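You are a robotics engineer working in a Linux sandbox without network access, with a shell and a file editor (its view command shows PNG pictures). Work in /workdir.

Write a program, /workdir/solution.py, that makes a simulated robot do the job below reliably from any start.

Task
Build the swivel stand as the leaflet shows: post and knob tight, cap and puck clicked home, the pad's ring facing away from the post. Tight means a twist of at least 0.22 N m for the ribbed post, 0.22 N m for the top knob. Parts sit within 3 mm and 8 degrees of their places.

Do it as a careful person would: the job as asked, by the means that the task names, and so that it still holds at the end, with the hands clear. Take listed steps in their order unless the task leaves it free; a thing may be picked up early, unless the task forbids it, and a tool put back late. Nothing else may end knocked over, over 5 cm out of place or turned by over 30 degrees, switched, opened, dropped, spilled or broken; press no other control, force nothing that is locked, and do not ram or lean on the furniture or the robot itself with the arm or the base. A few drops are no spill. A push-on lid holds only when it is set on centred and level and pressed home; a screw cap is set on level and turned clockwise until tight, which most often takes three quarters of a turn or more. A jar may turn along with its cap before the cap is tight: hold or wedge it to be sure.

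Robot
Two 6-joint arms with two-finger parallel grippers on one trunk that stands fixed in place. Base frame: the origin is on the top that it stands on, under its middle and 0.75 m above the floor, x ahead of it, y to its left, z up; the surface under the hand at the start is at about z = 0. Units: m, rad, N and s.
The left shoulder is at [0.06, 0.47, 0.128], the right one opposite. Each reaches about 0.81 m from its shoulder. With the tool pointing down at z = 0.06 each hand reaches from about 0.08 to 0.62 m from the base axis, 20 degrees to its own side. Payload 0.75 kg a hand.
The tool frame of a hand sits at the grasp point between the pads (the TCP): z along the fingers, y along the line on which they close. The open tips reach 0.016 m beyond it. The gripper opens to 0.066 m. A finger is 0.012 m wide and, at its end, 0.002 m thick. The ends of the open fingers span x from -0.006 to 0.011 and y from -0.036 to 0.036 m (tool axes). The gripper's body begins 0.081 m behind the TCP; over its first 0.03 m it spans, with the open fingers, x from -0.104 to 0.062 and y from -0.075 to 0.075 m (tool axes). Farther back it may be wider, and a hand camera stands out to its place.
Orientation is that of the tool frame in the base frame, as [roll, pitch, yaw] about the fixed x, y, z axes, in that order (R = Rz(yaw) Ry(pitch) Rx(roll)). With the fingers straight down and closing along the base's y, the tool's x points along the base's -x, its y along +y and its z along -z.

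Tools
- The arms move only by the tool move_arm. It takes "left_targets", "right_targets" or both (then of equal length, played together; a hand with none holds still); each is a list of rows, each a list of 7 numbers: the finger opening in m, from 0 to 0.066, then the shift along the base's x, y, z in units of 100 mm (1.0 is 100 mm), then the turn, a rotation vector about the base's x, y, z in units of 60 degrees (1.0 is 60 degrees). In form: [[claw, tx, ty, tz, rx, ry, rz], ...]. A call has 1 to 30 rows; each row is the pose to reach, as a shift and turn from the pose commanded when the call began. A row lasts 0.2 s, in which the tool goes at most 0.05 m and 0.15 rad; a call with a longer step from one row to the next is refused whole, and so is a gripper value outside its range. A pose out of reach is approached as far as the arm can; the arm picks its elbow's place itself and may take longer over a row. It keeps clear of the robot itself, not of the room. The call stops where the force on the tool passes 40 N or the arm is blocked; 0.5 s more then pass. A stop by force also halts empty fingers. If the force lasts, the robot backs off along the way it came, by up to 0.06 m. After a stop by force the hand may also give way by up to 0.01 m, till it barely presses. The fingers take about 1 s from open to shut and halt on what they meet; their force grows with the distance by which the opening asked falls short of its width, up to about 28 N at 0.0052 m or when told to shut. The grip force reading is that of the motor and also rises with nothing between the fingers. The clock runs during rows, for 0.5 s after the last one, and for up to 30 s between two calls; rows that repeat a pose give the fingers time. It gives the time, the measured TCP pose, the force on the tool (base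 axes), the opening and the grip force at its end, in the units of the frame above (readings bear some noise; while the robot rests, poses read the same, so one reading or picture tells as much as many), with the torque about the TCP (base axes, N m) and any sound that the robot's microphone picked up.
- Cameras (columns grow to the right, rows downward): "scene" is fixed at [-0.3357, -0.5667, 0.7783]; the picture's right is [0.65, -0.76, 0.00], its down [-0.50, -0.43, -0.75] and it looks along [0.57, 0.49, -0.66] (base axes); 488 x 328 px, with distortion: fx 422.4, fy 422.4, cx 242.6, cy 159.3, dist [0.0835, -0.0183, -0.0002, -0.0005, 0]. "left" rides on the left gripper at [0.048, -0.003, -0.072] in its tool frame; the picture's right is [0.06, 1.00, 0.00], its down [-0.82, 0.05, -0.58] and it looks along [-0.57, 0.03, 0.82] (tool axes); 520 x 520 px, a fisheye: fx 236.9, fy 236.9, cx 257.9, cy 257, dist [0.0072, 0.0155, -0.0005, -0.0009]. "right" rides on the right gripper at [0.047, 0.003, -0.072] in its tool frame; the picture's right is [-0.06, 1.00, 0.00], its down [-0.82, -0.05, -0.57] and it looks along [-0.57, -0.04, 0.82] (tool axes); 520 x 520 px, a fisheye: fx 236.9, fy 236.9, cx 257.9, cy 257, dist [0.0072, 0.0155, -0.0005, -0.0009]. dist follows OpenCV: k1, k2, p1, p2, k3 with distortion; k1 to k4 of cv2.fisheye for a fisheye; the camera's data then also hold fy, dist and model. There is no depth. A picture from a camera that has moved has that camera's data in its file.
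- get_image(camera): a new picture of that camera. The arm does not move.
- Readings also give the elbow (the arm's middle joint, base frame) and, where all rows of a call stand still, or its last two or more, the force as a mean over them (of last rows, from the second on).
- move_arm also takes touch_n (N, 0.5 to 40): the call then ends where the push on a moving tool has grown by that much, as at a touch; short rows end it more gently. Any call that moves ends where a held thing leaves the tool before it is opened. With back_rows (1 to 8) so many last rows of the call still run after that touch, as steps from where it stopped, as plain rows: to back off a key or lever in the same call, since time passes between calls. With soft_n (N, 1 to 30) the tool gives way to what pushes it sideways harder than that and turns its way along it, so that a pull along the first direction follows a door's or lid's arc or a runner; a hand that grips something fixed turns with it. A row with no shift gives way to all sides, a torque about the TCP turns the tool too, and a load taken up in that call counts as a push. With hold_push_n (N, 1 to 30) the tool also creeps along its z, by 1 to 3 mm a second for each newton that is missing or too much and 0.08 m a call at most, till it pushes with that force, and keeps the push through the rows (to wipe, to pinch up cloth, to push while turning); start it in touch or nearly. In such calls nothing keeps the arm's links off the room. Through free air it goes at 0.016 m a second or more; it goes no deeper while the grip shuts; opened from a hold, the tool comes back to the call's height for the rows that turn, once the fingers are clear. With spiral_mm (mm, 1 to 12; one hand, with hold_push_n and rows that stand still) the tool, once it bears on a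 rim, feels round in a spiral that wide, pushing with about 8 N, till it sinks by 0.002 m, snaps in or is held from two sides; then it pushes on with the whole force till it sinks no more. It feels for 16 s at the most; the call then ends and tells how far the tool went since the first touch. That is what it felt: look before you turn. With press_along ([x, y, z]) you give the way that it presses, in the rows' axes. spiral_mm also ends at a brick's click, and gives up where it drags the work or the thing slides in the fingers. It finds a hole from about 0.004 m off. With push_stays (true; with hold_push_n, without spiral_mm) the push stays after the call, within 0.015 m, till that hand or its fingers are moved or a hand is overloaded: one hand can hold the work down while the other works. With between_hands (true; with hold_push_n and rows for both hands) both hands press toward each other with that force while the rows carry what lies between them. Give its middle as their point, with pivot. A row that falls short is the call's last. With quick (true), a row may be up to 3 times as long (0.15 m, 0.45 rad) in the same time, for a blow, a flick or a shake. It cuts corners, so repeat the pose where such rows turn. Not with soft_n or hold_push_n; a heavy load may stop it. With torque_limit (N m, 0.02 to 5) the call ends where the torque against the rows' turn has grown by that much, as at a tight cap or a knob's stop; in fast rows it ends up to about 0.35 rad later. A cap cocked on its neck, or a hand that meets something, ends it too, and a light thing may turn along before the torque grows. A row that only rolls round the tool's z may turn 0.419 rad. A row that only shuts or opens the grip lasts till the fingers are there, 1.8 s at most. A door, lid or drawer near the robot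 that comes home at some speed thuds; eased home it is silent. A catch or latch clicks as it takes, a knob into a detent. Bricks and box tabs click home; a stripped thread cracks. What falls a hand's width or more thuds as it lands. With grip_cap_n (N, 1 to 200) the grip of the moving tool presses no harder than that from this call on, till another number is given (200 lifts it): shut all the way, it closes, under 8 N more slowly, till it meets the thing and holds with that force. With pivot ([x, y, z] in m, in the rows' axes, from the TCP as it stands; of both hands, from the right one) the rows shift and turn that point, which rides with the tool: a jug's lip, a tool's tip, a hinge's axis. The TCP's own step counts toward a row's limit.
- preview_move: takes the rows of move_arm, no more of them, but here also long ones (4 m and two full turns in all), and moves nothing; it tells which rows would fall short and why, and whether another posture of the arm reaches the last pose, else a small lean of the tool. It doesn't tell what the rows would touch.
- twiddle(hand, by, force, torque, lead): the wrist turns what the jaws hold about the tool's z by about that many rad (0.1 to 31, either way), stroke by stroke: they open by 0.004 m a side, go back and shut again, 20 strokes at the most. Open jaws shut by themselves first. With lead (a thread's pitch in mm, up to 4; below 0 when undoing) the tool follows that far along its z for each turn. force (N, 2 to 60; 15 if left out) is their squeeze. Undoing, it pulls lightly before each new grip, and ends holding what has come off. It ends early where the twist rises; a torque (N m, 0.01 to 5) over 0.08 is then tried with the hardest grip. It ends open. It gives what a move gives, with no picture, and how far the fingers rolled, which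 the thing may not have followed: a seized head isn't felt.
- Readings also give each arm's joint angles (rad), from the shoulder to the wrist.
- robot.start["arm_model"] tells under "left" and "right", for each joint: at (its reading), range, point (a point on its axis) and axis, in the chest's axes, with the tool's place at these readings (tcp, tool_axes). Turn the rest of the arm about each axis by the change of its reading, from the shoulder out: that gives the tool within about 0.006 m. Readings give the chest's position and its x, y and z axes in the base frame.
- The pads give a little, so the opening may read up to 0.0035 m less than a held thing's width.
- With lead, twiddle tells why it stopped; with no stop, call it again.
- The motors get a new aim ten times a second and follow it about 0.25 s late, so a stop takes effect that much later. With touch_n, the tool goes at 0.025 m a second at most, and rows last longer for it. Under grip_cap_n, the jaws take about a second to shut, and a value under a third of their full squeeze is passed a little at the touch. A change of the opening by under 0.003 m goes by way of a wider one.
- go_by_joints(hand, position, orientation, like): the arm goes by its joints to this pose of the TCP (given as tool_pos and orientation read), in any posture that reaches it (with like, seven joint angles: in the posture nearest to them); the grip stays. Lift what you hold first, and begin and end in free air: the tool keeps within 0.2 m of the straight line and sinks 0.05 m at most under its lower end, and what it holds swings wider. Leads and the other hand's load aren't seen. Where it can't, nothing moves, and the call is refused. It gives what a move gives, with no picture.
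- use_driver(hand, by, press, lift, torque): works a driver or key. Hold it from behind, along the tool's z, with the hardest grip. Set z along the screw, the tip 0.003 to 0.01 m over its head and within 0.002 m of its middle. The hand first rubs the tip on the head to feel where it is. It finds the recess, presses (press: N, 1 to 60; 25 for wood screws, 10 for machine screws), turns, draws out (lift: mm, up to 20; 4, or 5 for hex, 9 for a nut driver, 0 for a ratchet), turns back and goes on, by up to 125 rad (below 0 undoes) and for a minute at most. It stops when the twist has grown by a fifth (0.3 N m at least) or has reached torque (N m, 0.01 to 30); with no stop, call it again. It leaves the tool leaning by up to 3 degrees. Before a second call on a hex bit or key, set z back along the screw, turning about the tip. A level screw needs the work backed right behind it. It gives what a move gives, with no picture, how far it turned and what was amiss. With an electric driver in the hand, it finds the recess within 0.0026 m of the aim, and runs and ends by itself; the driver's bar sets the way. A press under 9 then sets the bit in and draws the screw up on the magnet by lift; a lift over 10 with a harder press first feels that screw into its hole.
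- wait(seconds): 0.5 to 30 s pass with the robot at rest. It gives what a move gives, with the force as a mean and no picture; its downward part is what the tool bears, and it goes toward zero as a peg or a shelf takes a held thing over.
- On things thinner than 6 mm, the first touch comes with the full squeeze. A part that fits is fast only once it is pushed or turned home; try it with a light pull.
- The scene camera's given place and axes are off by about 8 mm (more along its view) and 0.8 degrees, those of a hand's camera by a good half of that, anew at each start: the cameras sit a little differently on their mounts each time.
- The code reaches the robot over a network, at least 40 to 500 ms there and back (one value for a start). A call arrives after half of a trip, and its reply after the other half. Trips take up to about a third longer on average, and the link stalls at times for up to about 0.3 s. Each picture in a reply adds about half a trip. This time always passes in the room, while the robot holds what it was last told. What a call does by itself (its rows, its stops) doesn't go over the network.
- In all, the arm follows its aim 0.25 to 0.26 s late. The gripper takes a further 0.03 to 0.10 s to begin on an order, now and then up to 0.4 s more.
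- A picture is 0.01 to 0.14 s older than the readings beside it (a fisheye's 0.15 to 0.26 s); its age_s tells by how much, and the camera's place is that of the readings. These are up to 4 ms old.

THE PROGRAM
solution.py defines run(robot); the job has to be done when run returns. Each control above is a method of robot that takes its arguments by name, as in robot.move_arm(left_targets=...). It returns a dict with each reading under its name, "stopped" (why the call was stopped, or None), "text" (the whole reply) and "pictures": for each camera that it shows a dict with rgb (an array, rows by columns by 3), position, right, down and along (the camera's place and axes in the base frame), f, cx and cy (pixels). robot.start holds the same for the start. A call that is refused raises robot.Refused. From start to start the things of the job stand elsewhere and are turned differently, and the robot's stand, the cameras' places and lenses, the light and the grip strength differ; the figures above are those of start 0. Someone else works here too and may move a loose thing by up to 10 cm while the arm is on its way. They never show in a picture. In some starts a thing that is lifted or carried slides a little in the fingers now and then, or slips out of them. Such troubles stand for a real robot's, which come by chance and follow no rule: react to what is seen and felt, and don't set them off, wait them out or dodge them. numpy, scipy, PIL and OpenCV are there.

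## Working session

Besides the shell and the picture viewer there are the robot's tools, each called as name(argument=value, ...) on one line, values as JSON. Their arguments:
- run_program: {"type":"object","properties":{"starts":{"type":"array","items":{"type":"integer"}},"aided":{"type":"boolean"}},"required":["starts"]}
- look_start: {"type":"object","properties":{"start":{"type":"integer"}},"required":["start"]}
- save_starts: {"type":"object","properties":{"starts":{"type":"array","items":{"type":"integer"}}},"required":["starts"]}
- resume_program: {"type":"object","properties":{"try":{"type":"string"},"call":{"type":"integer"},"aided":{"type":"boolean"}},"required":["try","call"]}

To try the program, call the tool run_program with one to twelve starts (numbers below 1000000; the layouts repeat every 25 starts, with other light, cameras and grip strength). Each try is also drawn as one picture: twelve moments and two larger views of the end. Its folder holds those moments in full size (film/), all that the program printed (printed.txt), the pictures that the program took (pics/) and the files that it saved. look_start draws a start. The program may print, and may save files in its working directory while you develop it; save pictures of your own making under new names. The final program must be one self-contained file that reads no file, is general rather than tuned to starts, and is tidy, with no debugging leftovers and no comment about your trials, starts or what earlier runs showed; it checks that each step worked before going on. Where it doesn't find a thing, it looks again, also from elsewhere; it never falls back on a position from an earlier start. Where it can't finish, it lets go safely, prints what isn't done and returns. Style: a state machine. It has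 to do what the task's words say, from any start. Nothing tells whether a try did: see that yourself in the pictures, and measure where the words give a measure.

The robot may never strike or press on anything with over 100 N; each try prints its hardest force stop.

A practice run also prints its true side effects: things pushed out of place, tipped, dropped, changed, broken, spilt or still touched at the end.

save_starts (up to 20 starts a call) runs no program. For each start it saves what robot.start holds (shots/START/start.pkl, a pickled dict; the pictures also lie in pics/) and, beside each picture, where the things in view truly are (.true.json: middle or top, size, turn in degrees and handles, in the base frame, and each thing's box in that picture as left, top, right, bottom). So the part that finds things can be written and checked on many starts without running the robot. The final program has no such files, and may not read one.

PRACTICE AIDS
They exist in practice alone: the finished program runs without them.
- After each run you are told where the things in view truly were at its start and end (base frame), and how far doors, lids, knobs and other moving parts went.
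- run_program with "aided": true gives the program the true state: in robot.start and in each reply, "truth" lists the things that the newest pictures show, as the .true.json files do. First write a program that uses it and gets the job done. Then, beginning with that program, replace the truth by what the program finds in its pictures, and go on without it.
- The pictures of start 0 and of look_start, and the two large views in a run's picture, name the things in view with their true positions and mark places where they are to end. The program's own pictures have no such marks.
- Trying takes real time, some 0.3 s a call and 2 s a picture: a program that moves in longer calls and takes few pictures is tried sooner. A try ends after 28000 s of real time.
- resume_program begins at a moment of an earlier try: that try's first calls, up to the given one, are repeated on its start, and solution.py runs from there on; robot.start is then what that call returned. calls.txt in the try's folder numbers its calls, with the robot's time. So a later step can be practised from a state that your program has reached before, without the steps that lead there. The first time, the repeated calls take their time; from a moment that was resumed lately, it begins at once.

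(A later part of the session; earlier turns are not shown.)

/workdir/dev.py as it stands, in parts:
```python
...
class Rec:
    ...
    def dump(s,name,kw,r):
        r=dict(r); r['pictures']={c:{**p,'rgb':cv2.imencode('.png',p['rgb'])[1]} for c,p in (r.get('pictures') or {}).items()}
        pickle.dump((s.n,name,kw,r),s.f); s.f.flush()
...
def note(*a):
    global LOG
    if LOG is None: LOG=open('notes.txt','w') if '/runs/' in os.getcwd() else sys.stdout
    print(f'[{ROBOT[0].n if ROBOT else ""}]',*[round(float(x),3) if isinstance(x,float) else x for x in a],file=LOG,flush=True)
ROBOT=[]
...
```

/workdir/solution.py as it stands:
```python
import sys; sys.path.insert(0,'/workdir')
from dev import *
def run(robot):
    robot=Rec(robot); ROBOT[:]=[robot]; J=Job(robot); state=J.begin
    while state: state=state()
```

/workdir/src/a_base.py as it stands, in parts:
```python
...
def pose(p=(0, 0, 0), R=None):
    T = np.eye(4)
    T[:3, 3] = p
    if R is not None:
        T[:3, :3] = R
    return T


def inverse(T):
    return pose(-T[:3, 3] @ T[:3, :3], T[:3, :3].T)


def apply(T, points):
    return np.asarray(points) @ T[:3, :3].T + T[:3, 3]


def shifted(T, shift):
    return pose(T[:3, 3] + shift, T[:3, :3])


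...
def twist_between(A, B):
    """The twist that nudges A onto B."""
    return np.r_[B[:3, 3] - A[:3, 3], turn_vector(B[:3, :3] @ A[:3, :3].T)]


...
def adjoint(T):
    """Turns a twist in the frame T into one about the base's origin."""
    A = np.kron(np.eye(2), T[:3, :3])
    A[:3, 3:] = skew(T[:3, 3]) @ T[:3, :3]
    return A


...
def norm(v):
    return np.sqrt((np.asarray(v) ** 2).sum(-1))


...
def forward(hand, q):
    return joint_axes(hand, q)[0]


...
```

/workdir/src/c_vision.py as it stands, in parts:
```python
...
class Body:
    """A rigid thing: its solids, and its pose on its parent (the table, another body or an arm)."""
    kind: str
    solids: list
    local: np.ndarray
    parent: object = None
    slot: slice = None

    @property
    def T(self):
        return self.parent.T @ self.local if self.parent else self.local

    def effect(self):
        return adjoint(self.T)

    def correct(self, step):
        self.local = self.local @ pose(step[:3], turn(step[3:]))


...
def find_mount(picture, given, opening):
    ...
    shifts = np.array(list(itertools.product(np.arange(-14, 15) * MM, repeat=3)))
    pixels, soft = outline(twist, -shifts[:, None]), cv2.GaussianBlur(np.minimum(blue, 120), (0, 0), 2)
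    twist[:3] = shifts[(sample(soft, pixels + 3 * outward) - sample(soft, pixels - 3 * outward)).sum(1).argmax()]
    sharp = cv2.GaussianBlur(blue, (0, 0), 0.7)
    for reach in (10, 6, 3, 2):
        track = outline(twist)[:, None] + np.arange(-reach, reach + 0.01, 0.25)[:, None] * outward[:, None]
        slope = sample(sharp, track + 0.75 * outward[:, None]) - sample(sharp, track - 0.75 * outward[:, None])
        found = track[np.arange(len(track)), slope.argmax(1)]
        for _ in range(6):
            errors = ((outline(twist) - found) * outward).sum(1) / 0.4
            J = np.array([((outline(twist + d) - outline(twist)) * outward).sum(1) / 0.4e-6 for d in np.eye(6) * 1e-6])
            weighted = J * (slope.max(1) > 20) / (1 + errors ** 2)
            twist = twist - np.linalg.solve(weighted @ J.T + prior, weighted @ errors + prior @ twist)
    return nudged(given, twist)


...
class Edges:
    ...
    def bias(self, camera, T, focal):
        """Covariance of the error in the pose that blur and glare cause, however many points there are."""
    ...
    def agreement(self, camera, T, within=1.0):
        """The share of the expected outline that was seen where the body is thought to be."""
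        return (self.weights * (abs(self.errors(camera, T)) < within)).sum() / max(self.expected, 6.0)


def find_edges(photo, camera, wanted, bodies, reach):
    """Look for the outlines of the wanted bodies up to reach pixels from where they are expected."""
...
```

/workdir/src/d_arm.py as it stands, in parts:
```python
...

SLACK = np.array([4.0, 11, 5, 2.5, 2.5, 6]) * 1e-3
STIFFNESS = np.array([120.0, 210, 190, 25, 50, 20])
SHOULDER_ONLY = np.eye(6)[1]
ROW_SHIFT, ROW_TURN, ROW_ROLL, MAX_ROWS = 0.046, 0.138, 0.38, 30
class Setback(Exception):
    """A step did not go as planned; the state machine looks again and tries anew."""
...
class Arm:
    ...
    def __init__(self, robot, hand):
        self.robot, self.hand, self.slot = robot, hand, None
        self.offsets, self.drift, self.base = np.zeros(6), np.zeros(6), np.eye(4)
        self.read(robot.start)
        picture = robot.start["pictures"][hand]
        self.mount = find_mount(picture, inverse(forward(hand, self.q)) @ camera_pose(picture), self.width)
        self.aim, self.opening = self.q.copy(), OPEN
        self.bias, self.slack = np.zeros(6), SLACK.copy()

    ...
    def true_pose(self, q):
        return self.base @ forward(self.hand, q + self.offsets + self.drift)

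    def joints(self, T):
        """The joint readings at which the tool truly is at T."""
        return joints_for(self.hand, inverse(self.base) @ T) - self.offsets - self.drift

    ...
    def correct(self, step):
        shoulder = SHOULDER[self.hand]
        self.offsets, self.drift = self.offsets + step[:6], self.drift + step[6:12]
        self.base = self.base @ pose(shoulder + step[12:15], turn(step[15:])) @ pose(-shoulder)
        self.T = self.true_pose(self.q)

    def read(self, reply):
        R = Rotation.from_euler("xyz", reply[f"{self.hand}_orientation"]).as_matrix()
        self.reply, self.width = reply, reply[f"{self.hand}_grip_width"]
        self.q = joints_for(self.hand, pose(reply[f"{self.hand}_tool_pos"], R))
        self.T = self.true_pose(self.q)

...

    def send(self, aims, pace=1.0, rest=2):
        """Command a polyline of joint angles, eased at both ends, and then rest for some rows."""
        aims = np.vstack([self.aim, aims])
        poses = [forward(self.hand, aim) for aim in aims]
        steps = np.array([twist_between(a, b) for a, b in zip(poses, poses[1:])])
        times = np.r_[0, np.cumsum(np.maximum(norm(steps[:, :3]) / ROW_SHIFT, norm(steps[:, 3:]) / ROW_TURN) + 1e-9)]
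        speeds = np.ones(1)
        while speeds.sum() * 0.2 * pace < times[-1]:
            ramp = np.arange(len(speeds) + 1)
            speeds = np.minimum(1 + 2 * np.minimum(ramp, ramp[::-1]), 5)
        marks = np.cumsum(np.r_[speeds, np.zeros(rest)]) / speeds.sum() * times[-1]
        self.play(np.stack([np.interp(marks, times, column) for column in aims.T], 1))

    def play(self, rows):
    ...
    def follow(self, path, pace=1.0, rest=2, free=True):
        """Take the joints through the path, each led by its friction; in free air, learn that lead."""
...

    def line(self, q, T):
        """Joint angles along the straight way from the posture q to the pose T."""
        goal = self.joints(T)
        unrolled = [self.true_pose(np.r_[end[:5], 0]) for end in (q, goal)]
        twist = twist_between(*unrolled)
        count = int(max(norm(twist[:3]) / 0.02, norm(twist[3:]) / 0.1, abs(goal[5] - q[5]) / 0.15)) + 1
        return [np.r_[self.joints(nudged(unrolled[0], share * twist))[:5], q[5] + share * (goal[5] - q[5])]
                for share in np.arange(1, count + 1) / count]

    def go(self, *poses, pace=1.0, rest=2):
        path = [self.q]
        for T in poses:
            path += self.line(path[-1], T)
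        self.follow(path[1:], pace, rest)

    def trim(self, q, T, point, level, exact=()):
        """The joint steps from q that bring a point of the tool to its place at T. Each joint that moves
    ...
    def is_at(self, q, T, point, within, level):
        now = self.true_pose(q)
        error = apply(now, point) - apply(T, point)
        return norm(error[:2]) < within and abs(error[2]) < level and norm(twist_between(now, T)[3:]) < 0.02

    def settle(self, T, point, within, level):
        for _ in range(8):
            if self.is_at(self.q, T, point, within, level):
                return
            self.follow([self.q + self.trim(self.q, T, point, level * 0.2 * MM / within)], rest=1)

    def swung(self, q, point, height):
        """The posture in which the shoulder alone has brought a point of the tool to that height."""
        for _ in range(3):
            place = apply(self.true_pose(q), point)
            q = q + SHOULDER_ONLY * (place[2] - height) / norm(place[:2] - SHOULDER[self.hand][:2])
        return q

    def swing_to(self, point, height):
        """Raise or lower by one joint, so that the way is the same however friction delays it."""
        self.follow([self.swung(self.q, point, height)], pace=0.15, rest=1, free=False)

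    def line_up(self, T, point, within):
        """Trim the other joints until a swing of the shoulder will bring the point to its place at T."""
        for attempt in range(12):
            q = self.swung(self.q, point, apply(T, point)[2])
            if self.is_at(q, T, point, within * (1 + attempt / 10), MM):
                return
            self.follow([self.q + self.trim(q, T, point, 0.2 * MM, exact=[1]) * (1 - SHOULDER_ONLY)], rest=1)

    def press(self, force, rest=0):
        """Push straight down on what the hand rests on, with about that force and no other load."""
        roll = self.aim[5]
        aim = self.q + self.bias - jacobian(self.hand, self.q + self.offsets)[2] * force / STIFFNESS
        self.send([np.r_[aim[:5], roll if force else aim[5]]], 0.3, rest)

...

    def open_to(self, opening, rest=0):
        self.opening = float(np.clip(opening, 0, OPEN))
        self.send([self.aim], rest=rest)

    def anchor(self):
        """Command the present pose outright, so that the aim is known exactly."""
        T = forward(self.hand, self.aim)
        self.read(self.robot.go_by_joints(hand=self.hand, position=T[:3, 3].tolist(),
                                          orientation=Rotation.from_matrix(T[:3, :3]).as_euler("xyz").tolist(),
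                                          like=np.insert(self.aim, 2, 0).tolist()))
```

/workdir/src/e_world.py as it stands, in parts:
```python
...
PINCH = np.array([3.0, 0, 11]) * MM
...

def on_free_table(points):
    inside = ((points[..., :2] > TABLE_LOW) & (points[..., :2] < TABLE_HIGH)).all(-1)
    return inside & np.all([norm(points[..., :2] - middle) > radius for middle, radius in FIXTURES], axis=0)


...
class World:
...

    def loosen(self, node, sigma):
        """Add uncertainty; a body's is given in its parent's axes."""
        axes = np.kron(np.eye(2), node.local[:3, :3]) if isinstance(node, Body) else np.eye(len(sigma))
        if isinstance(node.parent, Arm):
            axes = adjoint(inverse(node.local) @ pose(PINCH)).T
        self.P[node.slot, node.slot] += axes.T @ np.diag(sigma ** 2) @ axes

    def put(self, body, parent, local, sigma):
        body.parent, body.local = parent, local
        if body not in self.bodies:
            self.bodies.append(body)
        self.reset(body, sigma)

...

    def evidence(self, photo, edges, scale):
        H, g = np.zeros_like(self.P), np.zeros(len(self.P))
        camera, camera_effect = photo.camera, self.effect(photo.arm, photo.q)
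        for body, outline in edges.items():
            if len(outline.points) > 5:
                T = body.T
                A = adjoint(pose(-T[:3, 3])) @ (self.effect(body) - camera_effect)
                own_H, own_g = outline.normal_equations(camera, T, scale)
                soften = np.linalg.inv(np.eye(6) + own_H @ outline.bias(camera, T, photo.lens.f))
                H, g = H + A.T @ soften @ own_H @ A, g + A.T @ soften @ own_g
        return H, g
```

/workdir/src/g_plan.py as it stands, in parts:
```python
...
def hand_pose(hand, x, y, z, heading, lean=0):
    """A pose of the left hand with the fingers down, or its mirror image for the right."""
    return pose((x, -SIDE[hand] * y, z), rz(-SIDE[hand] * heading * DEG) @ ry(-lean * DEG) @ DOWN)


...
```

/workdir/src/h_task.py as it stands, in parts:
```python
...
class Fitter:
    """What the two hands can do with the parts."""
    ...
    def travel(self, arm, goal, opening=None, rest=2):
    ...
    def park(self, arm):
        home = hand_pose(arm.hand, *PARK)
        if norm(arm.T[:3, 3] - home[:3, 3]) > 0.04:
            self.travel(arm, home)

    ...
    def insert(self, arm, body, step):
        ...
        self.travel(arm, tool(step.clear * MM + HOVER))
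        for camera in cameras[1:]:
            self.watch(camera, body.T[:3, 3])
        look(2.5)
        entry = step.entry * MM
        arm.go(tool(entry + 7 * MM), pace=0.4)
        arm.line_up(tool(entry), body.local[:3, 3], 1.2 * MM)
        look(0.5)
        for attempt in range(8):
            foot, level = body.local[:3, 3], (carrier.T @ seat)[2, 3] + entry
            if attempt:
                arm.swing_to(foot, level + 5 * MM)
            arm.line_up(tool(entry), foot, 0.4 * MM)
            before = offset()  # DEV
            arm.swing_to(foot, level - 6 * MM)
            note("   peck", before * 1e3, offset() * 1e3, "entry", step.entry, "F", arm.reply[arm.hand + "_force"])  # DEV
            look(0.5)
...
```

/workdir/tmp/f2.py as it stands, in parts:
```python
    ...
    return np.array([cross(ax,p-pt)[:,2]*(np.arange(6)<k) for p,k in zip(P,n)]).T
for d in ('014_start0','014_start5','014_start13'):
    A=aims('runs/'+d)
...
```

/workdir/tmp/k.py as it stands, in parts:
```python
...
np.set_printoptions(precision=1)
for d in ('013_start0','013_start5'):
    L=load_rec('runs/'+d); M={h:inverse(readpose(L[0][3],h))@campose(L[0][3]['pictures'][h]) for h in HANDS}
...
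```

```bash
cd /workdir && for d in 005_start0 006_start5 007_start3; do echo "== $d"; cut -c1-200 runs/$d/solution.py | head -40; done
```

```text
== 005_start0
import sys; sys.path.insert(0,'/workdir')
import numpy as np, cv2, pickle, time, os
from kin import *
np.set_printoptions(precision=4,suppress=True,linewidth=200)
class X:
    def __init__(s,robot):
        s.r=robot; s.last=robot.start; s.cmd={}; s.grip={}; s.log=[]; s.moves=[]; s.verbose=True
        for h in('left','right'):
            s.cmd[h]=s.pose(h); s.grip[h]=0.066
    def pose(s,h):
        return np.array(s.last[h+'_tool_pos']),Rot.from_euler('xyz',s.last[h+'_orientation']).as_matrix()
    def rows(s,h,poses,**kw):
        p0,R0=s.cmd[h]
        for p,R in poses:
            if not ok(h,p,R): print('NOT OK',p); return None
        rows=[[s.grip[h],*((p-p0)*10),*(Rot.from_matrix(R@R0.T).as_rotvec()/(np.pi/3))] for p,R in poses]
        t=time.time()
        s.last=s.r.move_arm(**{h+'_targets':[[float(x) for x in r] for r in rows]},**kw)
        s.cmd[h]=poses[-1]; p,R=poses[-1]
        q,Q=s.pose(h)
        s.moves.append(dict(h=h,cmd=poses[-1],kw=kw,read={k:v for k,v in s.last.items() if k not in('pictures',)}))
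        if s.verbose: print(h[0],p.round(4),'err',((q-p)*1000).round(1),np.degrees(Rot.from_matrix(Q@R.T).as_rotvec()).round(2),'dq',((ik(h,p,R)-ik(h,q,Q))*1000).round(1),'F',s.last[h+'_force'],'T',s.
        return s.last
    def go(s,h,p=None,R=None,g=None,v=0.04,w=0.13,hold=0,**kw):
        p0,R0=s.cmd[h]; p=p0 if p is None else np.array(p,float); R=R0 if R is None else R
        if not ok(h,p,R): print('NOT OK',p); return None
        if g is not None: s.grip[h]=g
        d=p-p0; rv=Rot.from_matrix(R@R0.T).as_rotvec()
        n=int(max(1,np.ceil(np.linalg.norm(d)/v),np.ceil(np.linalg.norm(rv)/w)))
        if n+hold>30:
            if s.go(h,p0+d/2,Rot.from_rotvec(rv/2).as_matrix()@R0,v=v,w=w,**kw) is None: return None
            return s.go(h,p,R,v=v,w=w,hold=hold,**kw)
        return s.rows(h,[(p0+d*k/n,Rot.from_rotvec(rv*k/n).as_matrix()@R0) for k in list(range(1,n+1))+[n]*hold],**kw)
    def pic(s,c,tag=''):
        r=s.r.get_image(camera=c)
        s.log.append(dict(tag=tag,cam=c,pic=r['pictures'][c],read={k:v for k,v in s.last.items() if k not in('pictures','text')},truth=r.get('truth'),cmd=s.cmd.get(c)))
        return r
    def save(s): pickle.dump(s.log,open('log.pkl','wb')); pickle.dump(s.moves,open('moves.pkl','wb'))
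def run(robot):
    x=X(robot)
== 006_start5
import sys; sys.path.insert(0,'/workdir')
import numpy as np, cv2, pickle, time, os
from kin import *
np.set_printoptions(precision=4,suppress=True,linewidth=200)
class X:
    def __init__(s,robot):
        s.r=robot; s.last=robot.start; s.cmd={}; s.grip={}; s.log=[]; s.moves=[]; s.verbose=True
        for h in('left','right'):
            s.cmd[h]=s.pose(h); s.grip[h]=0.066
    def pose(s,h):
        return np.array(s.last[h+'_tool_pos']),Rot.from_euler('xyz',s.last[h+'_orientation']).as_matrix()
    def rows(s,h,poses,**kw):
        p0,R0=s.cmd[h]
        for p,R in poses:
            if not ok(h,p,R): print('NOT OK',p); return None
        rows=[[s.grip[h],*((p-p0)*10),*(Rot.from_matrix(R@R0.T).as_rotvec()/(np.pi/3))] for p,R in poses]
        t=time.time()
        s.last=s.r.move_arm(**{h+'_targets':[[float(x) for x in r] for r in rows]},**kw)
        s.cmd[h]=poses[-1]; p,R=poses[-1]
        q,Q=s.pose(h)
        s.moves.append(dict(h=h,cmd=poses[-1],kw=kw,read={k:v for k,v in s.last.items() if k not in('pictures',)}))
        if s.verbose: print(h[0],p.round(4),'err',((q-p)*1000).round(1),np.degrees(Rot.from_matrix(Q@R.T).as_rotvec()).round(2),'dq',((ik(h,p,R)-ik(h,q,Q))*1000).round(1),'F',s.last[h+'_force'],'T',s.
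        return s.last
    def go(s,h,p=None,R=None,g=None,v=0.04,w=0.13,hold=0,**kw):
        p0,R0=s.cmd[h]; p=p0 if p is None else np.array(p,float); R=R0 if R is None else R
        if not ok(h,p,R): print('NOT OK',p); return None
        if g is not None: s.grip[h]=g
        d=p-p0; rv=Rot.from_matrix(R@R0.T).as_rotvec()
        n=int(max(1,np.ceil(np.linalg.norm(d)/v),np.ceil(np.linalg.norm(rv)/w)))
        if n+hold>30:
            if s.go(h,p0+d/2,Rot.from_rotvec(rv/2).as_matrix()@R0,v=v,w=w,**kw) is None: return None
            return s.go(h,p,R,v=v,w=w,hold=hold,**kw)
        return s.rows(h,[(p0+d*k/n,Rot.from_rotvec(rv*k/n).as_matrix()@R0) for k in list(range(1,n+1))+[n]*hold],**kw)
    def pic(s,c,tag=''):
        r=s.r.get_image(camera=c)
        s.log.append(dict(tag=tag,cam=c,pic=r['pictures'][c],read={k:v for k,v in s.last.items() if k not in('pictures','text')},truth=r.get('truth'),cmd=s.cmd.get(c)))
        return r
    def save(s): pickle.dump(s.log,open('log.pkl','wb')); pickle.dump(s.moves,open('moves.pkl','wb'))
def hand_points(g=0.066):
    P=[]
== 007_start3
import sys; sys.path.insert(0,'/workdir')
import numpy as np, cv2, pickle, time, os
from kin import *
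np.set_printoptions(precision=4,suppress=True,linewidth=200)
class X:
    def __init__(s,robot):
        s.r=robot; s.last=robot.start; s.cmd={}; s.grip={}; s.log=[]; s.moves=[]; s.verbose=True
        for h in('left','right'):
            s.cmd[h]=s.pose(h); s.grip[h]=0.066
    def pose(s,h):
        return np.array(s.last[h+'_tool_pos']),Rot.from_euler('xyz',s.last[h+'_orientation']).as_matrix()
    def rows(s,h,poses,**kw):
        p0,R0=s.cmd[h]
        for p,R in poses:
            if not ok(h,p,R): return None
        rows=[[s.grip[h],*((p-p0)*10),*(Rot.from_matrix(R@R0.T).as_rotvec()/(np.pi/3))] for p,R in poses]
        t=time.time()
        s.last=s.r.move_arm(**{h+'_targets':[[float(x) for x in r] for r in rows]},**kw)
        s.cmd[h]=poses[-1]; p,R=poses[-1]
        q,Q=s.pose(h)
        s.moves.append(dict(h=h,cmd=poses[-1],kw=kw,read={k:v for k,v in s.last.items() if k not in('pictures',)}))
        if s.verbose: print(h[0],p.round(4),'err',((q-p)*1000).round(1),np.degrees(Rot.from_matrix(Q@R.T).as_rotvec()).round(2),'dq',((ik(h,p,R)-ik(h,q,Q))*1000).round(1),'F',s.last[h+'_force'],'T',s.
        return s.last
    def go(s,h,p=None,R=None,g=None,v=0.04,w=0.13,hold=0,**kw):
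        p0,R0=s.cmd[h]; p=p0 if p is None else np.array(p,float); R=R0 if R is None else R
        if not ok(h,p,R): return None
        if g is not None: s.grip[h]=g
        d=p-p0; rv=Rot.from_matrix(R@R0.T).as_rotvec()
        n=int(max(1,np.ceil(np.linalg.norm(d)/v),np.ceil(np.linalg.norm(rv)/w)))
        if n+hold>30:
            if s.go(h,p0+d/2,Rot.from_rotvec(rv/2).as_matrix()@R0,v=v,w=w,**kw) is None: return None
            return s.go(h,p,R,v=v,w=w,hold=hold,**kw)
        return s.rows(h,[(p0+d*k/n,Rot.from_rotvec(rv*k/n).as_matrix()@R0) for k in list(range(1,n+1))+[n]*hold],**kw)
    def pic(s,c,tag=''):
        r=s.r.get_image(camera=c)
        s.log.append(dict(tag=tag,cam=c,pic=r['pictures'][c],read={k:v for k,v in s.last.items() if k not in('pictures','text')},truth=r.get('truth'),cmd=s.cmd.get(c)))
        return r
    def save(s): pickle.dump(s.log,open('log.pkl','wb')); pickle.dump(s.moves,open('moves.pkl','wb'))
def hand_points(g=0.066):
    P=[]
```

```bash
cd /workdir && cp solution.py tmp/sol_dev.py && cat > solution.py <<'EOF'
import sys; sys.path.insert(0,'/workdir')
from dev import *
def run(robot):
    robot=Rec(robot); ROBOT[:]=[robot]; F=Fitter(robot); arm=F.arms[0]
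    for a in F.arms: a.anchor()
    F.park(F.arms[1]); T0=hand_pose('left',0.2,0.0,0.13,-75); F.travel(arm,shifted(T0,0.03*UP)); arm.go(shifted(T0,0.007*UP),pace=0.4)
    P=np.array([0,0,0.02]); dice=np.random.default_rng(1); out=[]; NO2=1-SHOULDER_ONLY
    def err(T):
        q=arm.swung(arm.q,P,apply(T,P)[2]); return (apply(arm.true_pose(q),P)-apply(T,P))[:2]*1e3
    def dither(goal,mask,amps):
        arm.play(np.array([np.where(mask,goal+arm.bias+a*(-1)**k*SLACK,arm.aim) for k,a in enumerate(amps)]))
    for rep in range(6):
        for mode in 'ABCD':
            T=shifted(T0,np.r_[dice.uniform(-2.5,2.5,2),0]*MM); z=apply(T,P)[2]
            arm.go(shifted(T0,0.025*UP),pace=0.4,rest=0); arm.go(shifted(T0,0.007*UP),pace=0.4); E=[]
            for k in range(4):
                q=arm.swung(arm.q,P,z)
                if mode in 'AB':
                    step=arm.trim(q,T,P,0.2*MM,exact=[1])*NO2
                    if mode=='A': arm.follow([arm.q+step],rest=1)
                    else:
                        mid=np.where(NO2,arm.q+step+arm.bias,arm.aim); led=mid+np.sign(step)*arm.slack
                        arm.play(np.array([led,led,led,mid]))
                else:
                    step=(arm.joints(T)-q)*NO2
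                    dither(arm.q+step,NO2,[3,2.6,2.2,1.8,1.5,1.2,.9,0] if mode=='C' else [6,5,4.2,3.4,2.7,2,1.4,.8,0])
                    arm.bias+=NO2*(arm.aim-arm.q-arm.bias)*(0.7 if k==0 else 0.4)
                E.append(err(T))
            h0=apply(arm.T,P)[2]-z; arm.swing_to(P,z-0.003); E.append(err(T))
            out.append((mode,np.array(E),h0*1e3,(apply(arm.T,P)[2]-z)*1e3,arm.bias.copy())); pickle.dump(out,open('out.pkl','wb'))
EOF
cat > tmp/o.py <<'EOF'
import pickle,glob,sys,numpy as np
np.set_printoptions(precision=2,suppress=True,linewidth=200)
for d in sorted(glob.glob(f'/workdir/runs/{sys.argv[1]}_*')):
    O=pickle.load(open(d+'/out.pkl','rb')); print(d)
    for m in sorted({o[0] for o in O}):
        E=np.array([o[1] for o in O if o[0]==m]); H=np.array([o[2:4] for o in O if o[0]==m])
        print(' ',m,'rms by call',np.sqrt((E**2).sum(2).mean(0)),'swing change',np.sqrt(((E[:,-1]-E[:,-2])**2).mean(0)),'mean',(E[:,-1]-E[:,-2]).mean(0),'h',H.mean(0),H.std(0))
EOF
```

```text
(no output)
```

run_program(starts=[0,5,13], aided=true)

```text
start 0: the program ran to its end; ended at 300 s after 173 calls; force stops 0; side effects: none; picture: runs/015_start0/film.png
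truly, at the start (base frame, m): round base plate middle [0.176, 0.155, 0.03], turned -30.0 degrees; steel slug middle [0.379, 0.02, 0.007], turned -6.0 degrees; steel slug middle [0.446, 0.084, 0.007], turned 88.0 degrees; steel slug middle [0.316, 0.169, 0.007], turned -134.0 degrees; steel slug middle [0.3, 0.231, 0.007], turned 4.0 degrees; base cover middle [0.227, 0.424, 0.017], turned 110.0 degrees; silver trim ring middle [0.297, -0.039, 0.004], turned 21.0 degrees; white glide ring middle [0.224, -0.02, 0.004], turned -34.0 degrees; white glide ring middle [0.373, -0.062, 0.004], turned 168.0 degrees; two armed collar middle [0.288, -0.217, 0.017], turned 165.0 degrees; pinned link middle [0.536, -0.378, 0.014], turned -73.0 degrees; pad socket middle [0.2, -0.091, 0.018], turned -76.0 degrees; ring marked pad middle [0.405, -0.343, 0.069], turned -90.0 degrees; watch cradle middle [0.198, -0.247, 0.013], turned 81.0 degrees; ribbed post middle [0.318, 0.045, 0.043], turned 18.0 degrees; top knob middle [0.44, -0.175, 0.01], turned 149.0 degrees
truly, at the end (base frame, m): round base plate middle [0.176, 0.155, 0.03], turned -30.0 degrees; steel slug middle [0.379, 0.02, 0.007], turned -6.0 degrees; steel slug middle [0.446, 0.084, 0.007], turned 88.0 degrees; steel slug middle [0.316, 0.169, 0.007], turned -134.0 degrees; steel slug middle [0.3, 0.231, 0.007], turned 4.0 degrees; base cover middle [0.227, 0.424, 0.017], turned 110.0 degrees; silver trim ring middle [0.297, -0.039, 0.004], turned 21.0 degrees; white glide ring middle [0.224, -0.02, 0.004], turned -34.0 degrees; white glide ring middle [0.373, -0.062, 0.004], turned 168.0 degrees; two armed collar middle [0.288, -0.217, 0.017], turned 165.0 degrees; pinned link middle [0.536, -0.378, 0.014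], turned -73.0 degrees; pad socket middle [0.2, -0.091, 0.018], turned -76.0 degrees; ring marked pad middle [0.405, -0.343, 0.069], turned -90.0 degrees; watch cradle middle [0.198, -0.247, 0.013], turned 81.0 degrees; ribbed post middle [0.318, 0.045, 0.043], turned 18.0 degrees; top knob middle [0.44, -0.175, 0.01], turned 149.0 degrees

start 5: the program ran to its end; ended at 321 s after 173 calls; force stops 0; side effects: none; picture: runs/015_start5/film.png
truly, at the start (base frame, m): round base plate middle [0.202, 0.157, 0.03], turned -74.0 degrees; steel slug middle [0.447, 0.262, 0.007], turned -30.0 degrees; steel slug middle [0.433, 0.162, 0.007], turned 156.0 degrees; steel slug middle [0.35, -0.136, 0.007], turned -99.0 degrees; steel slug middle [0.394, 0.298, 0.007], turned 3.0 degrees; base cover middle [0.243, 0.46, 0.017], turned -144.0 degrees; silver trim ring middle [0.296, -0.02, 0.004], turned -103.0 degrees; white glide ring middle [0.223, -0.097, 0.004], turned -125.0 degrees; white glide ring middle [0.423, 0.029, 0.004], turned 107.0 degrees; two armed collar middle [0.148, -0.261, 0.017], turned -80.0 degrees; pinned link middle [0.504, -0.349, 0.014], turned 113.0 degrees; pad socket middle [0.259, -0.164, 0.018], turned -98.0 degrees; ring marked pad middle [0.405, -0.343, 0.069], turned -90.0 degrees; watch cradle middle [0.297, -0.396, 0.013], turned -110.0 degrees; ribbed post middle [0.149, 0.296, 0.043], turned 114.0 degrees; top knob middle [0.428, -0.154, 0.01], turned -133.0 degrees
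truly, at the end (base frame, m): round base plate middle [0.202, 0.157, 0.03], turned -74.0 degrees; steel slug middle [0.447, 0.262, 0.007], turned -30.0 degrees; steel slug middle [0.433, 0.162, 0.007], turned 156.0 degrees; steel slug middle [0.35, -0.136, 0.007], turned -99.0 degrees; steel slug middle [0.394, 0.298, 0.007], turned 3.0 degrees; base cover middle [0.243, 0.46, 0.017], turned -144.0 degrees; silver trim ring middle [0.296, -0.02, 0.004], turned -103.0 degrees; white glide ring middle [0.223, -0.097, 0.004], turned -125.0 degrees; white glide ring middle [0.423, 0.029, 0.004], turned 107.0 degrees; two armed collar middle [0.148, -0.261, 0.017], turned -80.0 degrees; pinned link middle [0.504, -0.349, 0.014], turned 113.0 degrees; pad socket middle [0.259, -0.164, 0.018], turned -98.0 degrees; ring marked pad middle [0.405, -0.343, 0.069], turned -90.0 degrees; watch cradle middle [0.297, -0.396, 0.013], turned -110.0 degrees; ribbed post middle [0.149, 0.296, 0.043], turned 114.0 degrees; top knob middle [0.428, -0.154, 0.01], turned -133.0 degrees

start 13: the program ran to its end; ended at 363 s after 173 calls; force stops 0; side effects: none; picture: runs/015_start13/film.png
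truly, at the start (base frame, m): round base plate middle [0.256, 0.081, 0.03], turned 56.0 degrees; steel slug middle [0.264, 0.261, 0.007], turned -67.0 degrees; steel slug middle [0.325, -0.053, 0.007], turned -136.0 degrees; steel slug middle [0.37, 0.229, 0.007], turned -37.0 degrees; steel slug middle [0.41, -0.026, 0.007], turned -157.0 degrees; base cover middle [0.441, 0.434, 0.017], turned 118.0 degrees; silver trim ring middle [0.152, 0.305, 0.004], turned 84.0 degrees; white glide ring middle [0.494, -0.194, 0.004], turned 92.0 degrees; white glide ring middle [0.431, -0.143, 0.004], turned -99.0 degrees; two armed collar middle [0.309, -0.229, 0.017], turned 169.0 degrees; pinned link middle [0.584, -0.217, 0.014], turned 39.0 degrees; pad socket middle [0.514, -0.331, 0.018], turned -156.0 degrees; ring marked pad middle [0.405, -0.343, 0.069], turned -90.0 degrees; watch cradle middle [0.239, -0.364, 0.013], turned -35.0 degrees; ribbed post middle [0.082, 0.242, 0.043], turned 164.0 degrees; top knob middle [0.079, -0.121, 0.01], turned 4.0 degrees
truly, at the end (base frame, m): round base plate middle [0.174, 0.103, 0.03], turned 54.0 degrees; steel slug middle [0.264, 0.261, 0.007], turned -67.0 degrees; steel slug middle [0.325, -0.053, 0.007], turned -136.0 degrees; steel slug middle [0.37, 0.229, 0.007], turned -37.0 degrees; steel slug middle [0.41, -0.026, 0.007], turned -157.0 degrees; base cover middle [0.441, 0.434, 0.017], turned 118.0 degrees; silver trim ring middle [0.152, 0.305, 0.004], turned 84.0 degrees; white glide ring middle [0.494, -0.194, 0.004], turned 92.0 degrees; white glide ring middle [0.431, -0.143, 0.004], turned -99.0 degrees; two armed collar middle [0.309, -0.229, 0.017], turned 169.0 degrees; pinned link middle [0.584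, -0.217, 0.014], turned 39.0 degrees; pad socket middle [0.514, -0.331, 0.018], turned -156.0 degrees; ring marked pad middle [0.405, -0.343, 0.069], turned -90.0 degrees; watch cradle middle [0.239, -0.364, 0.013], turned -35.0 degrees; ribbed post middle [0.082, 0.242, 0.043], turned 164.0 degrees; top knob middle [0.079, -0.121, 0.01], turned 4.0 degrees
```

```bash
cd /workdir && python tmp/o.py 015
```

```text
/workdir/runs/015_start0
  A rms by call [0.92 0.62 0.88 0.78 1.43] swing change [0.87 0.8 ] mean [-0.63  0.56] h [-2.1  -4.37] [3.22 0.66]
  B rms by call [0.95 0.8  0.8  0.68 0.66] swing change [0.4  0.82] mean [ 0.05 -0.35] h [ 2.75 -2.78] [4.99 1.04]
  C rms by call [1.38 1.03 0.94 1.15 1.  ] swing change [0.32 0.56] mean [0.11 0.26] h [-2.5  -3.78] [5.64 1.49]
  D rms by call [1.95 2.26 1.34 1.65 1.69] swing change [0.15 0.63] mean [ 0.02 -0.28] h [ 0.8  -2.92] [3.97 1.32]
/workdir/runs/015_start13
  A rms by call [0.87 1.21 0.8  1.35 1.07] swing change [0.61 1.02] mean [ 0.52 -0.27] h [-2.88 -3.33] [3.52 1.29]
  B rms by call [0.87 0.51 0.47 0.59 0.81] swing change [0.41 0.85] mean [0.23 0.37] h [ 0.9  -3.72] [5.08 0.93]
  C rms by call [1.37 1.35 0.57 0.73 1.13] swing change [0.52 1.35] mean [ 0.41 -0.9 ] h [-0.23 -2.6 ] [2.01 1.55]
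  D rms by call [1.04 0.85 0.93 0.99 0.78] swing change [0.41 0.61] mean [-0.17 -0.19] h [-0.93 -3.07] [3.71 0.72]
/workdir/runs/015_start5
  A rms by call [0.71 1.22 0.87 0.53 0.68] swing change [0.67 0.47] mean [-0.1   0.24] h [-1.58 -3.67] [4.59 1.47]
  B rms by call [0.75 0.54 1.19 0.91 0.93] swing change [0.52 1.22] mean [0.15 0.41] h [-0.42 -3.48] [3.58 1.42]
  C rms by call [0.81 0.8  1.32 1.04 0.88] swing change [0.21 0.52] mean [ 0.13 -0.12] h [-0.97 -3.43] [3.02 0.8 ]
  D rms by call [0.77 1.41 0.86 0.71 0.98] swing change [0.23 0.64] mean [ 0.07 -0.47] h [ 1.48 -2.73] [3.77 0.58]
```

```bash
cd /workdir && export OPENBLAS_NUM_THREADS=1 && python - <<'EOF'
p='src/d_arm.py'; s=open(p).read()
s=s.replace('SLACK = np.array([4.0, 11, 5, 2.5, 2.5, 6]) * 1e-3','SLACK = np.array([4.0, 12.5, 6, 3, 3.5, 6]) * 1e-3')
a=s.index('    def send'); b=s.index('    def line(')
s=s[:a]+'''    def timed(self, aims, pace):
        """Rows of joint angles along a polyline of aims, eased at both ends."""
        aims = np.vstack([self.aim, aims])
        poses = [forward(self.hand, aim) for aim in aims]
        steps = np.array([twist_between(a, b) for a, b in zip(poses, poses[1:])])
        times = np.r_[0, np.cumsum(np.maximum(norm(steps[:, :3]) / ROW_SHIFT, norm(steps[:, 3:]) / ROW_TURN) + 1e-9)]
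        speeds = np.ones(1)
        while speeds.sum() * 0.2 * pace < times[-1]:
            ramp = np.arange(len(speeds) + 1)
            speeds = np.minimum(1 + 2 * np.minimum(ramp, ramp[::-1]), 5)
        marks = np.cumsum(speeds) / speeds.sum() * times[-1]
        return list(np.stack([np.interp(marks, times, column) for column in aims.T], 1))

    def play(self, rows):
        for first in range(0, len(rows), MAX_ROWS):
            start, part = forward(self.hand, self.aim), rows[first:first + MAX_ROWS]
            twists = np.array([twist_between(start, forward(self.hand, aim)) for aim in part])
            targets = np.c_[np.full(len(part), self.opening), twists[:, :3] * 10, twists[:, 3:] / (60 * DEG)]
            self.read(self.robot.move_arm(**{f"{self.hand}_targets": targets.tolist()}))
            self.aim = part[-1].copy()
            if self.reply["stopped"]:
                self.aim, self.anchored = self.q + self.bias, False
                raise Setback(f"the {self.hand} arm {self.reply['stopped']}")

    def follow(self, path, pace=1.0, free=True):
        """Take the joints through the path, each led by its friction. In free air that lead is then learnt
        from where they got to, and taken off again so that they don't creep."""
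        start, place, aim, aims = self.q, self.q, self.aim, []
        heading = np.zeros(6)
        for q in path:
            moves = abs(q - place) > (1e-6 if q is path[-1] else 0.003)
            heading = np.where(moves, np.sign(q - place), heading)
            lead = self.bias + heading * self.slack
            if not aims:
                aims.append(np.where(moves, place + lead, aim))
            place, aim = np.where(moves, q, place), np.where(moves, q + lead, aim)
            aims.append(aim)
        self.play(self.timed(aims, pace) + ([aim, aim, aim - heading * self.slack] if free else [aim]))
        if free:
            surprise, long_way = (place - self.q) * abs(heading), min(1.0, abs(self.q - start).max() / 0.3)
            self.bias += surprise * (0.4 + 0.6 * long_way)
            self.slack = np.clip(self.slack + heading * surprise * 0.4 * (1 - long_way), 0.3 * SLACK, 2.2 * SLACK)

'''+s[b:]
s=s.replace('def go(self, *poses, pace=1.0, rest=2):','def go(self, *poses, pace=1.0, free=True):').replace('self.follow(path[1:], pace, rest)','self.follow(path[1:], pace, free)')
s=s.replace('''        for _ in range(8):
            if self.is_at(self.q, T, point, within, level):
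                return
            self.follow([self.q + self.trim(self.q, T, point, level * 0.2 * MM / within)], rest=1)''','''        for _ in range(6):
            if self.is_at(self.q, T, point, within, level):
                return
            self.follow([self.q + self.trim(self.q, T, point, level * 0.2 * MM / within)])''')
a=s.index('    def swing_to'); b=s.index('    def line_up')
s=s[:a]+'''    def swing_down(self, point, height):
        """Lower by one joint, so that the way is the same however friction delays it."""
        self.follow([self.swung(self.q, point, height)], pace=0.15, free=False)

    def swing_up(self, point, height):
        for _ in range(5):
            if apply(self.T, point)[2] < height:
                self.follow([self.swung(self.q, point, height + 3 * MM)], pace=0.3)

'''+s[b:]
s=s.replace('''            q = self.swung(self.q, point, apply(T, point)[2])
''','''            self.swing_up(point, apply(T, point)[2] + 2 * MM)
            q = self.swung(self.q, point, apply(T, point)[2])
''').replace('(1 - SHOULDER_ONLY)], rest=1)','(1 - SHOULDER_ONLY)])').replace('for attempt in range(12):','for attempt in range(8):').replace('within * (1 + attempt / 10)','within * (1 + attempt / 6)')
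s=s.replace('def press(self, force, rest=0):','def press(self, force):').replace('self.send([np.r_[aim[:5], roll if force else aim[5]]], 0.3, rest)','self.play(self.timed([np.r_[aim[:5], roll if force else aim[5]]], 0.3))')
s=s.replace('def open_to(self, opening, rest=0):','def open_to(self, opening):').replace('self.send([self.aim], rest=rest)','self.play([self.aim] * 2)')
s=s.replace('self.aim, self.opening = self.q.copy(), OPEN','self.aim, self.opening, self.anchored = self.q.copy(), OPEN, False')
s=s.rstrip('\n')+'\n        self.anchored = True\n'
open(p,'w').write(s)

p='src/c_vision.py'; s=open(p).read()
s=s.replace('''    slot: slice = None

    @property''','''    slot: slice = None
    doubt: float = 0.0

    def rests_on(self, other):
        """Whether it is the other body or is carried by it."""
        return self is other or isinstance(self.parent, Body) and self.parent.rests_on(other)

    @property''',1)
open(p,'w').write(s)

p='src/e_world.py'; s=open(p).read()
a=s.index('    def loosen'); b=s.index('    def put')
s=s[:a]+'''    def loosen(self, node, sigma):
        self.P[node.slot, node.slot] += covariance(node, sigma)

    def group(self, body):
        return [other for other in self.bodies if other.rests_on(body)]

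'''+s[b:]
s=s.replace('def on_free_table','''def covariance(node, sigma):
    """Of a node's unknowns. A body's spread is given in its parent's axes, a held one's about the finger tips."""
    axes = np.eye(len(sigma))
    if isinstance(node, Body):
        axes = adjoint(inverse(node.local) @ pose(PINCH if isinstance(node.parent, Arm) else node.local[:3, 3]))
    return axes @ np.diag(sigma ** 2) @ axes.T


def on_free_table''',1)
s=s.replace('    def evidence','''    def refit(self, photo, body, starts, sigma):
        """Fit a body and what it carries to one photo from each of the starts (poses on its parent), and move
        it if one of them does clearly better than its present pose."""
        group, camera, present, fits = self.group(body), photo.camera, body.local, []
        near = [other for other in self.bodies if norm(other.T[:2, 3] - body.T[:2, 3]) < 0.15]
        for start in [present] + starts:
            body.local = start
            prior = self.P[body.slot, body.slot] if start is present else covariance(body, sigma)
            gone = np.zeros(6)
            for reach in (10, 5, 2):
                edges = find_edges(photo, camera, group, near, reach)
                for _ in range(2):
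                    H, g = self.evidence(photo, edges, reach / 2)
                    step = -np.linalg.solve(np.eye(6) + prior @ H[body.slot, body.slot], prior @ g[body.slot] + gone)
                    body.correct(step)
                    gone += step
            shares = [e.agreement(camera, b.T) for b, e in edges.items()]
            fits.append((np.average(shares, weights=[e.expected + 1e-6 for e in edges.values()]), body.local))
        score, best = max(fits, key=lambda fit: fit[0])
        body.local = present
        if score > fits[0][0] + 0.12:
            note("      refit", body.kind, fits[0][0], score, twist_between(present, best) * 1e3)  # DEV
            self.put(body, body.parent, best, sigma / 2)

    def evidence''',1)
open(p,'w').write(s)
EOF
python - <<'EOF'
import sys; sys.path.insert(0,'/workdir')
from dev import *
# agreement statistics of loose bodies against distance and expected outline
rows=[]
for d in ('014_start0','014_start5','014_start13','013_start5'):
    f=open(f'runs/{d}/looks.pkl','rb')
    while True:
        try: k,cam,B=pickle.load(f)
        except Exception: break
        if k>37: rows+=[(d,k,kind,norm(T[:3,3]-cam[:3,3]),len(p),ag,T[2,3],cam[2,3]) for kind,T,held,p,e,ag in B if ag is not None and not held]
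for lo,hi in ((0,.15),(.15,.22),(.22,.3),(.3,.4),(.4,1)):
    a=np.array([r[5] for r in rows if lo<r[3]<=hi and r[6]<.002 and r[2] in GRIPS]); print(lo,hi,len(a),np.percentile(a,[1,3,10,50]))
print([(r[0][4:],r[1],r[2],round(r[3],2),r[4],round(r[5],2)) for r in rows if r[3]<.3 and r[6]<.002 and r[2] in GRIPS and r[5]<.35].__repr__().replace('np.float64',''))
EOF
```

```text
0 0.15 152 [0.26 0.49 0.62 0.74]
0.15 0.22 186 [0.41 0.61 0.79 0.93]
0.22 0.3 218 [0.55 0.6  0.8  0.94]
0.3 0.4 150 [0.2  0.5  0.68 0.9 ]
0.4 1 173 [0.63 0.7  0.81 0.9 ]
[('start0', 176, 'slug', (0.13), 24, (0.05)), ('start5', 247, 'plate', (0.14), 39, (0.22)), ('start13', 174, 'plate', (0.15), 36, (0.33)), ('start13', 180, 'plate', (0.14), 33, (0.3)), ('start13', 185, 'plate', (0.16), 32, (0.27))]
```

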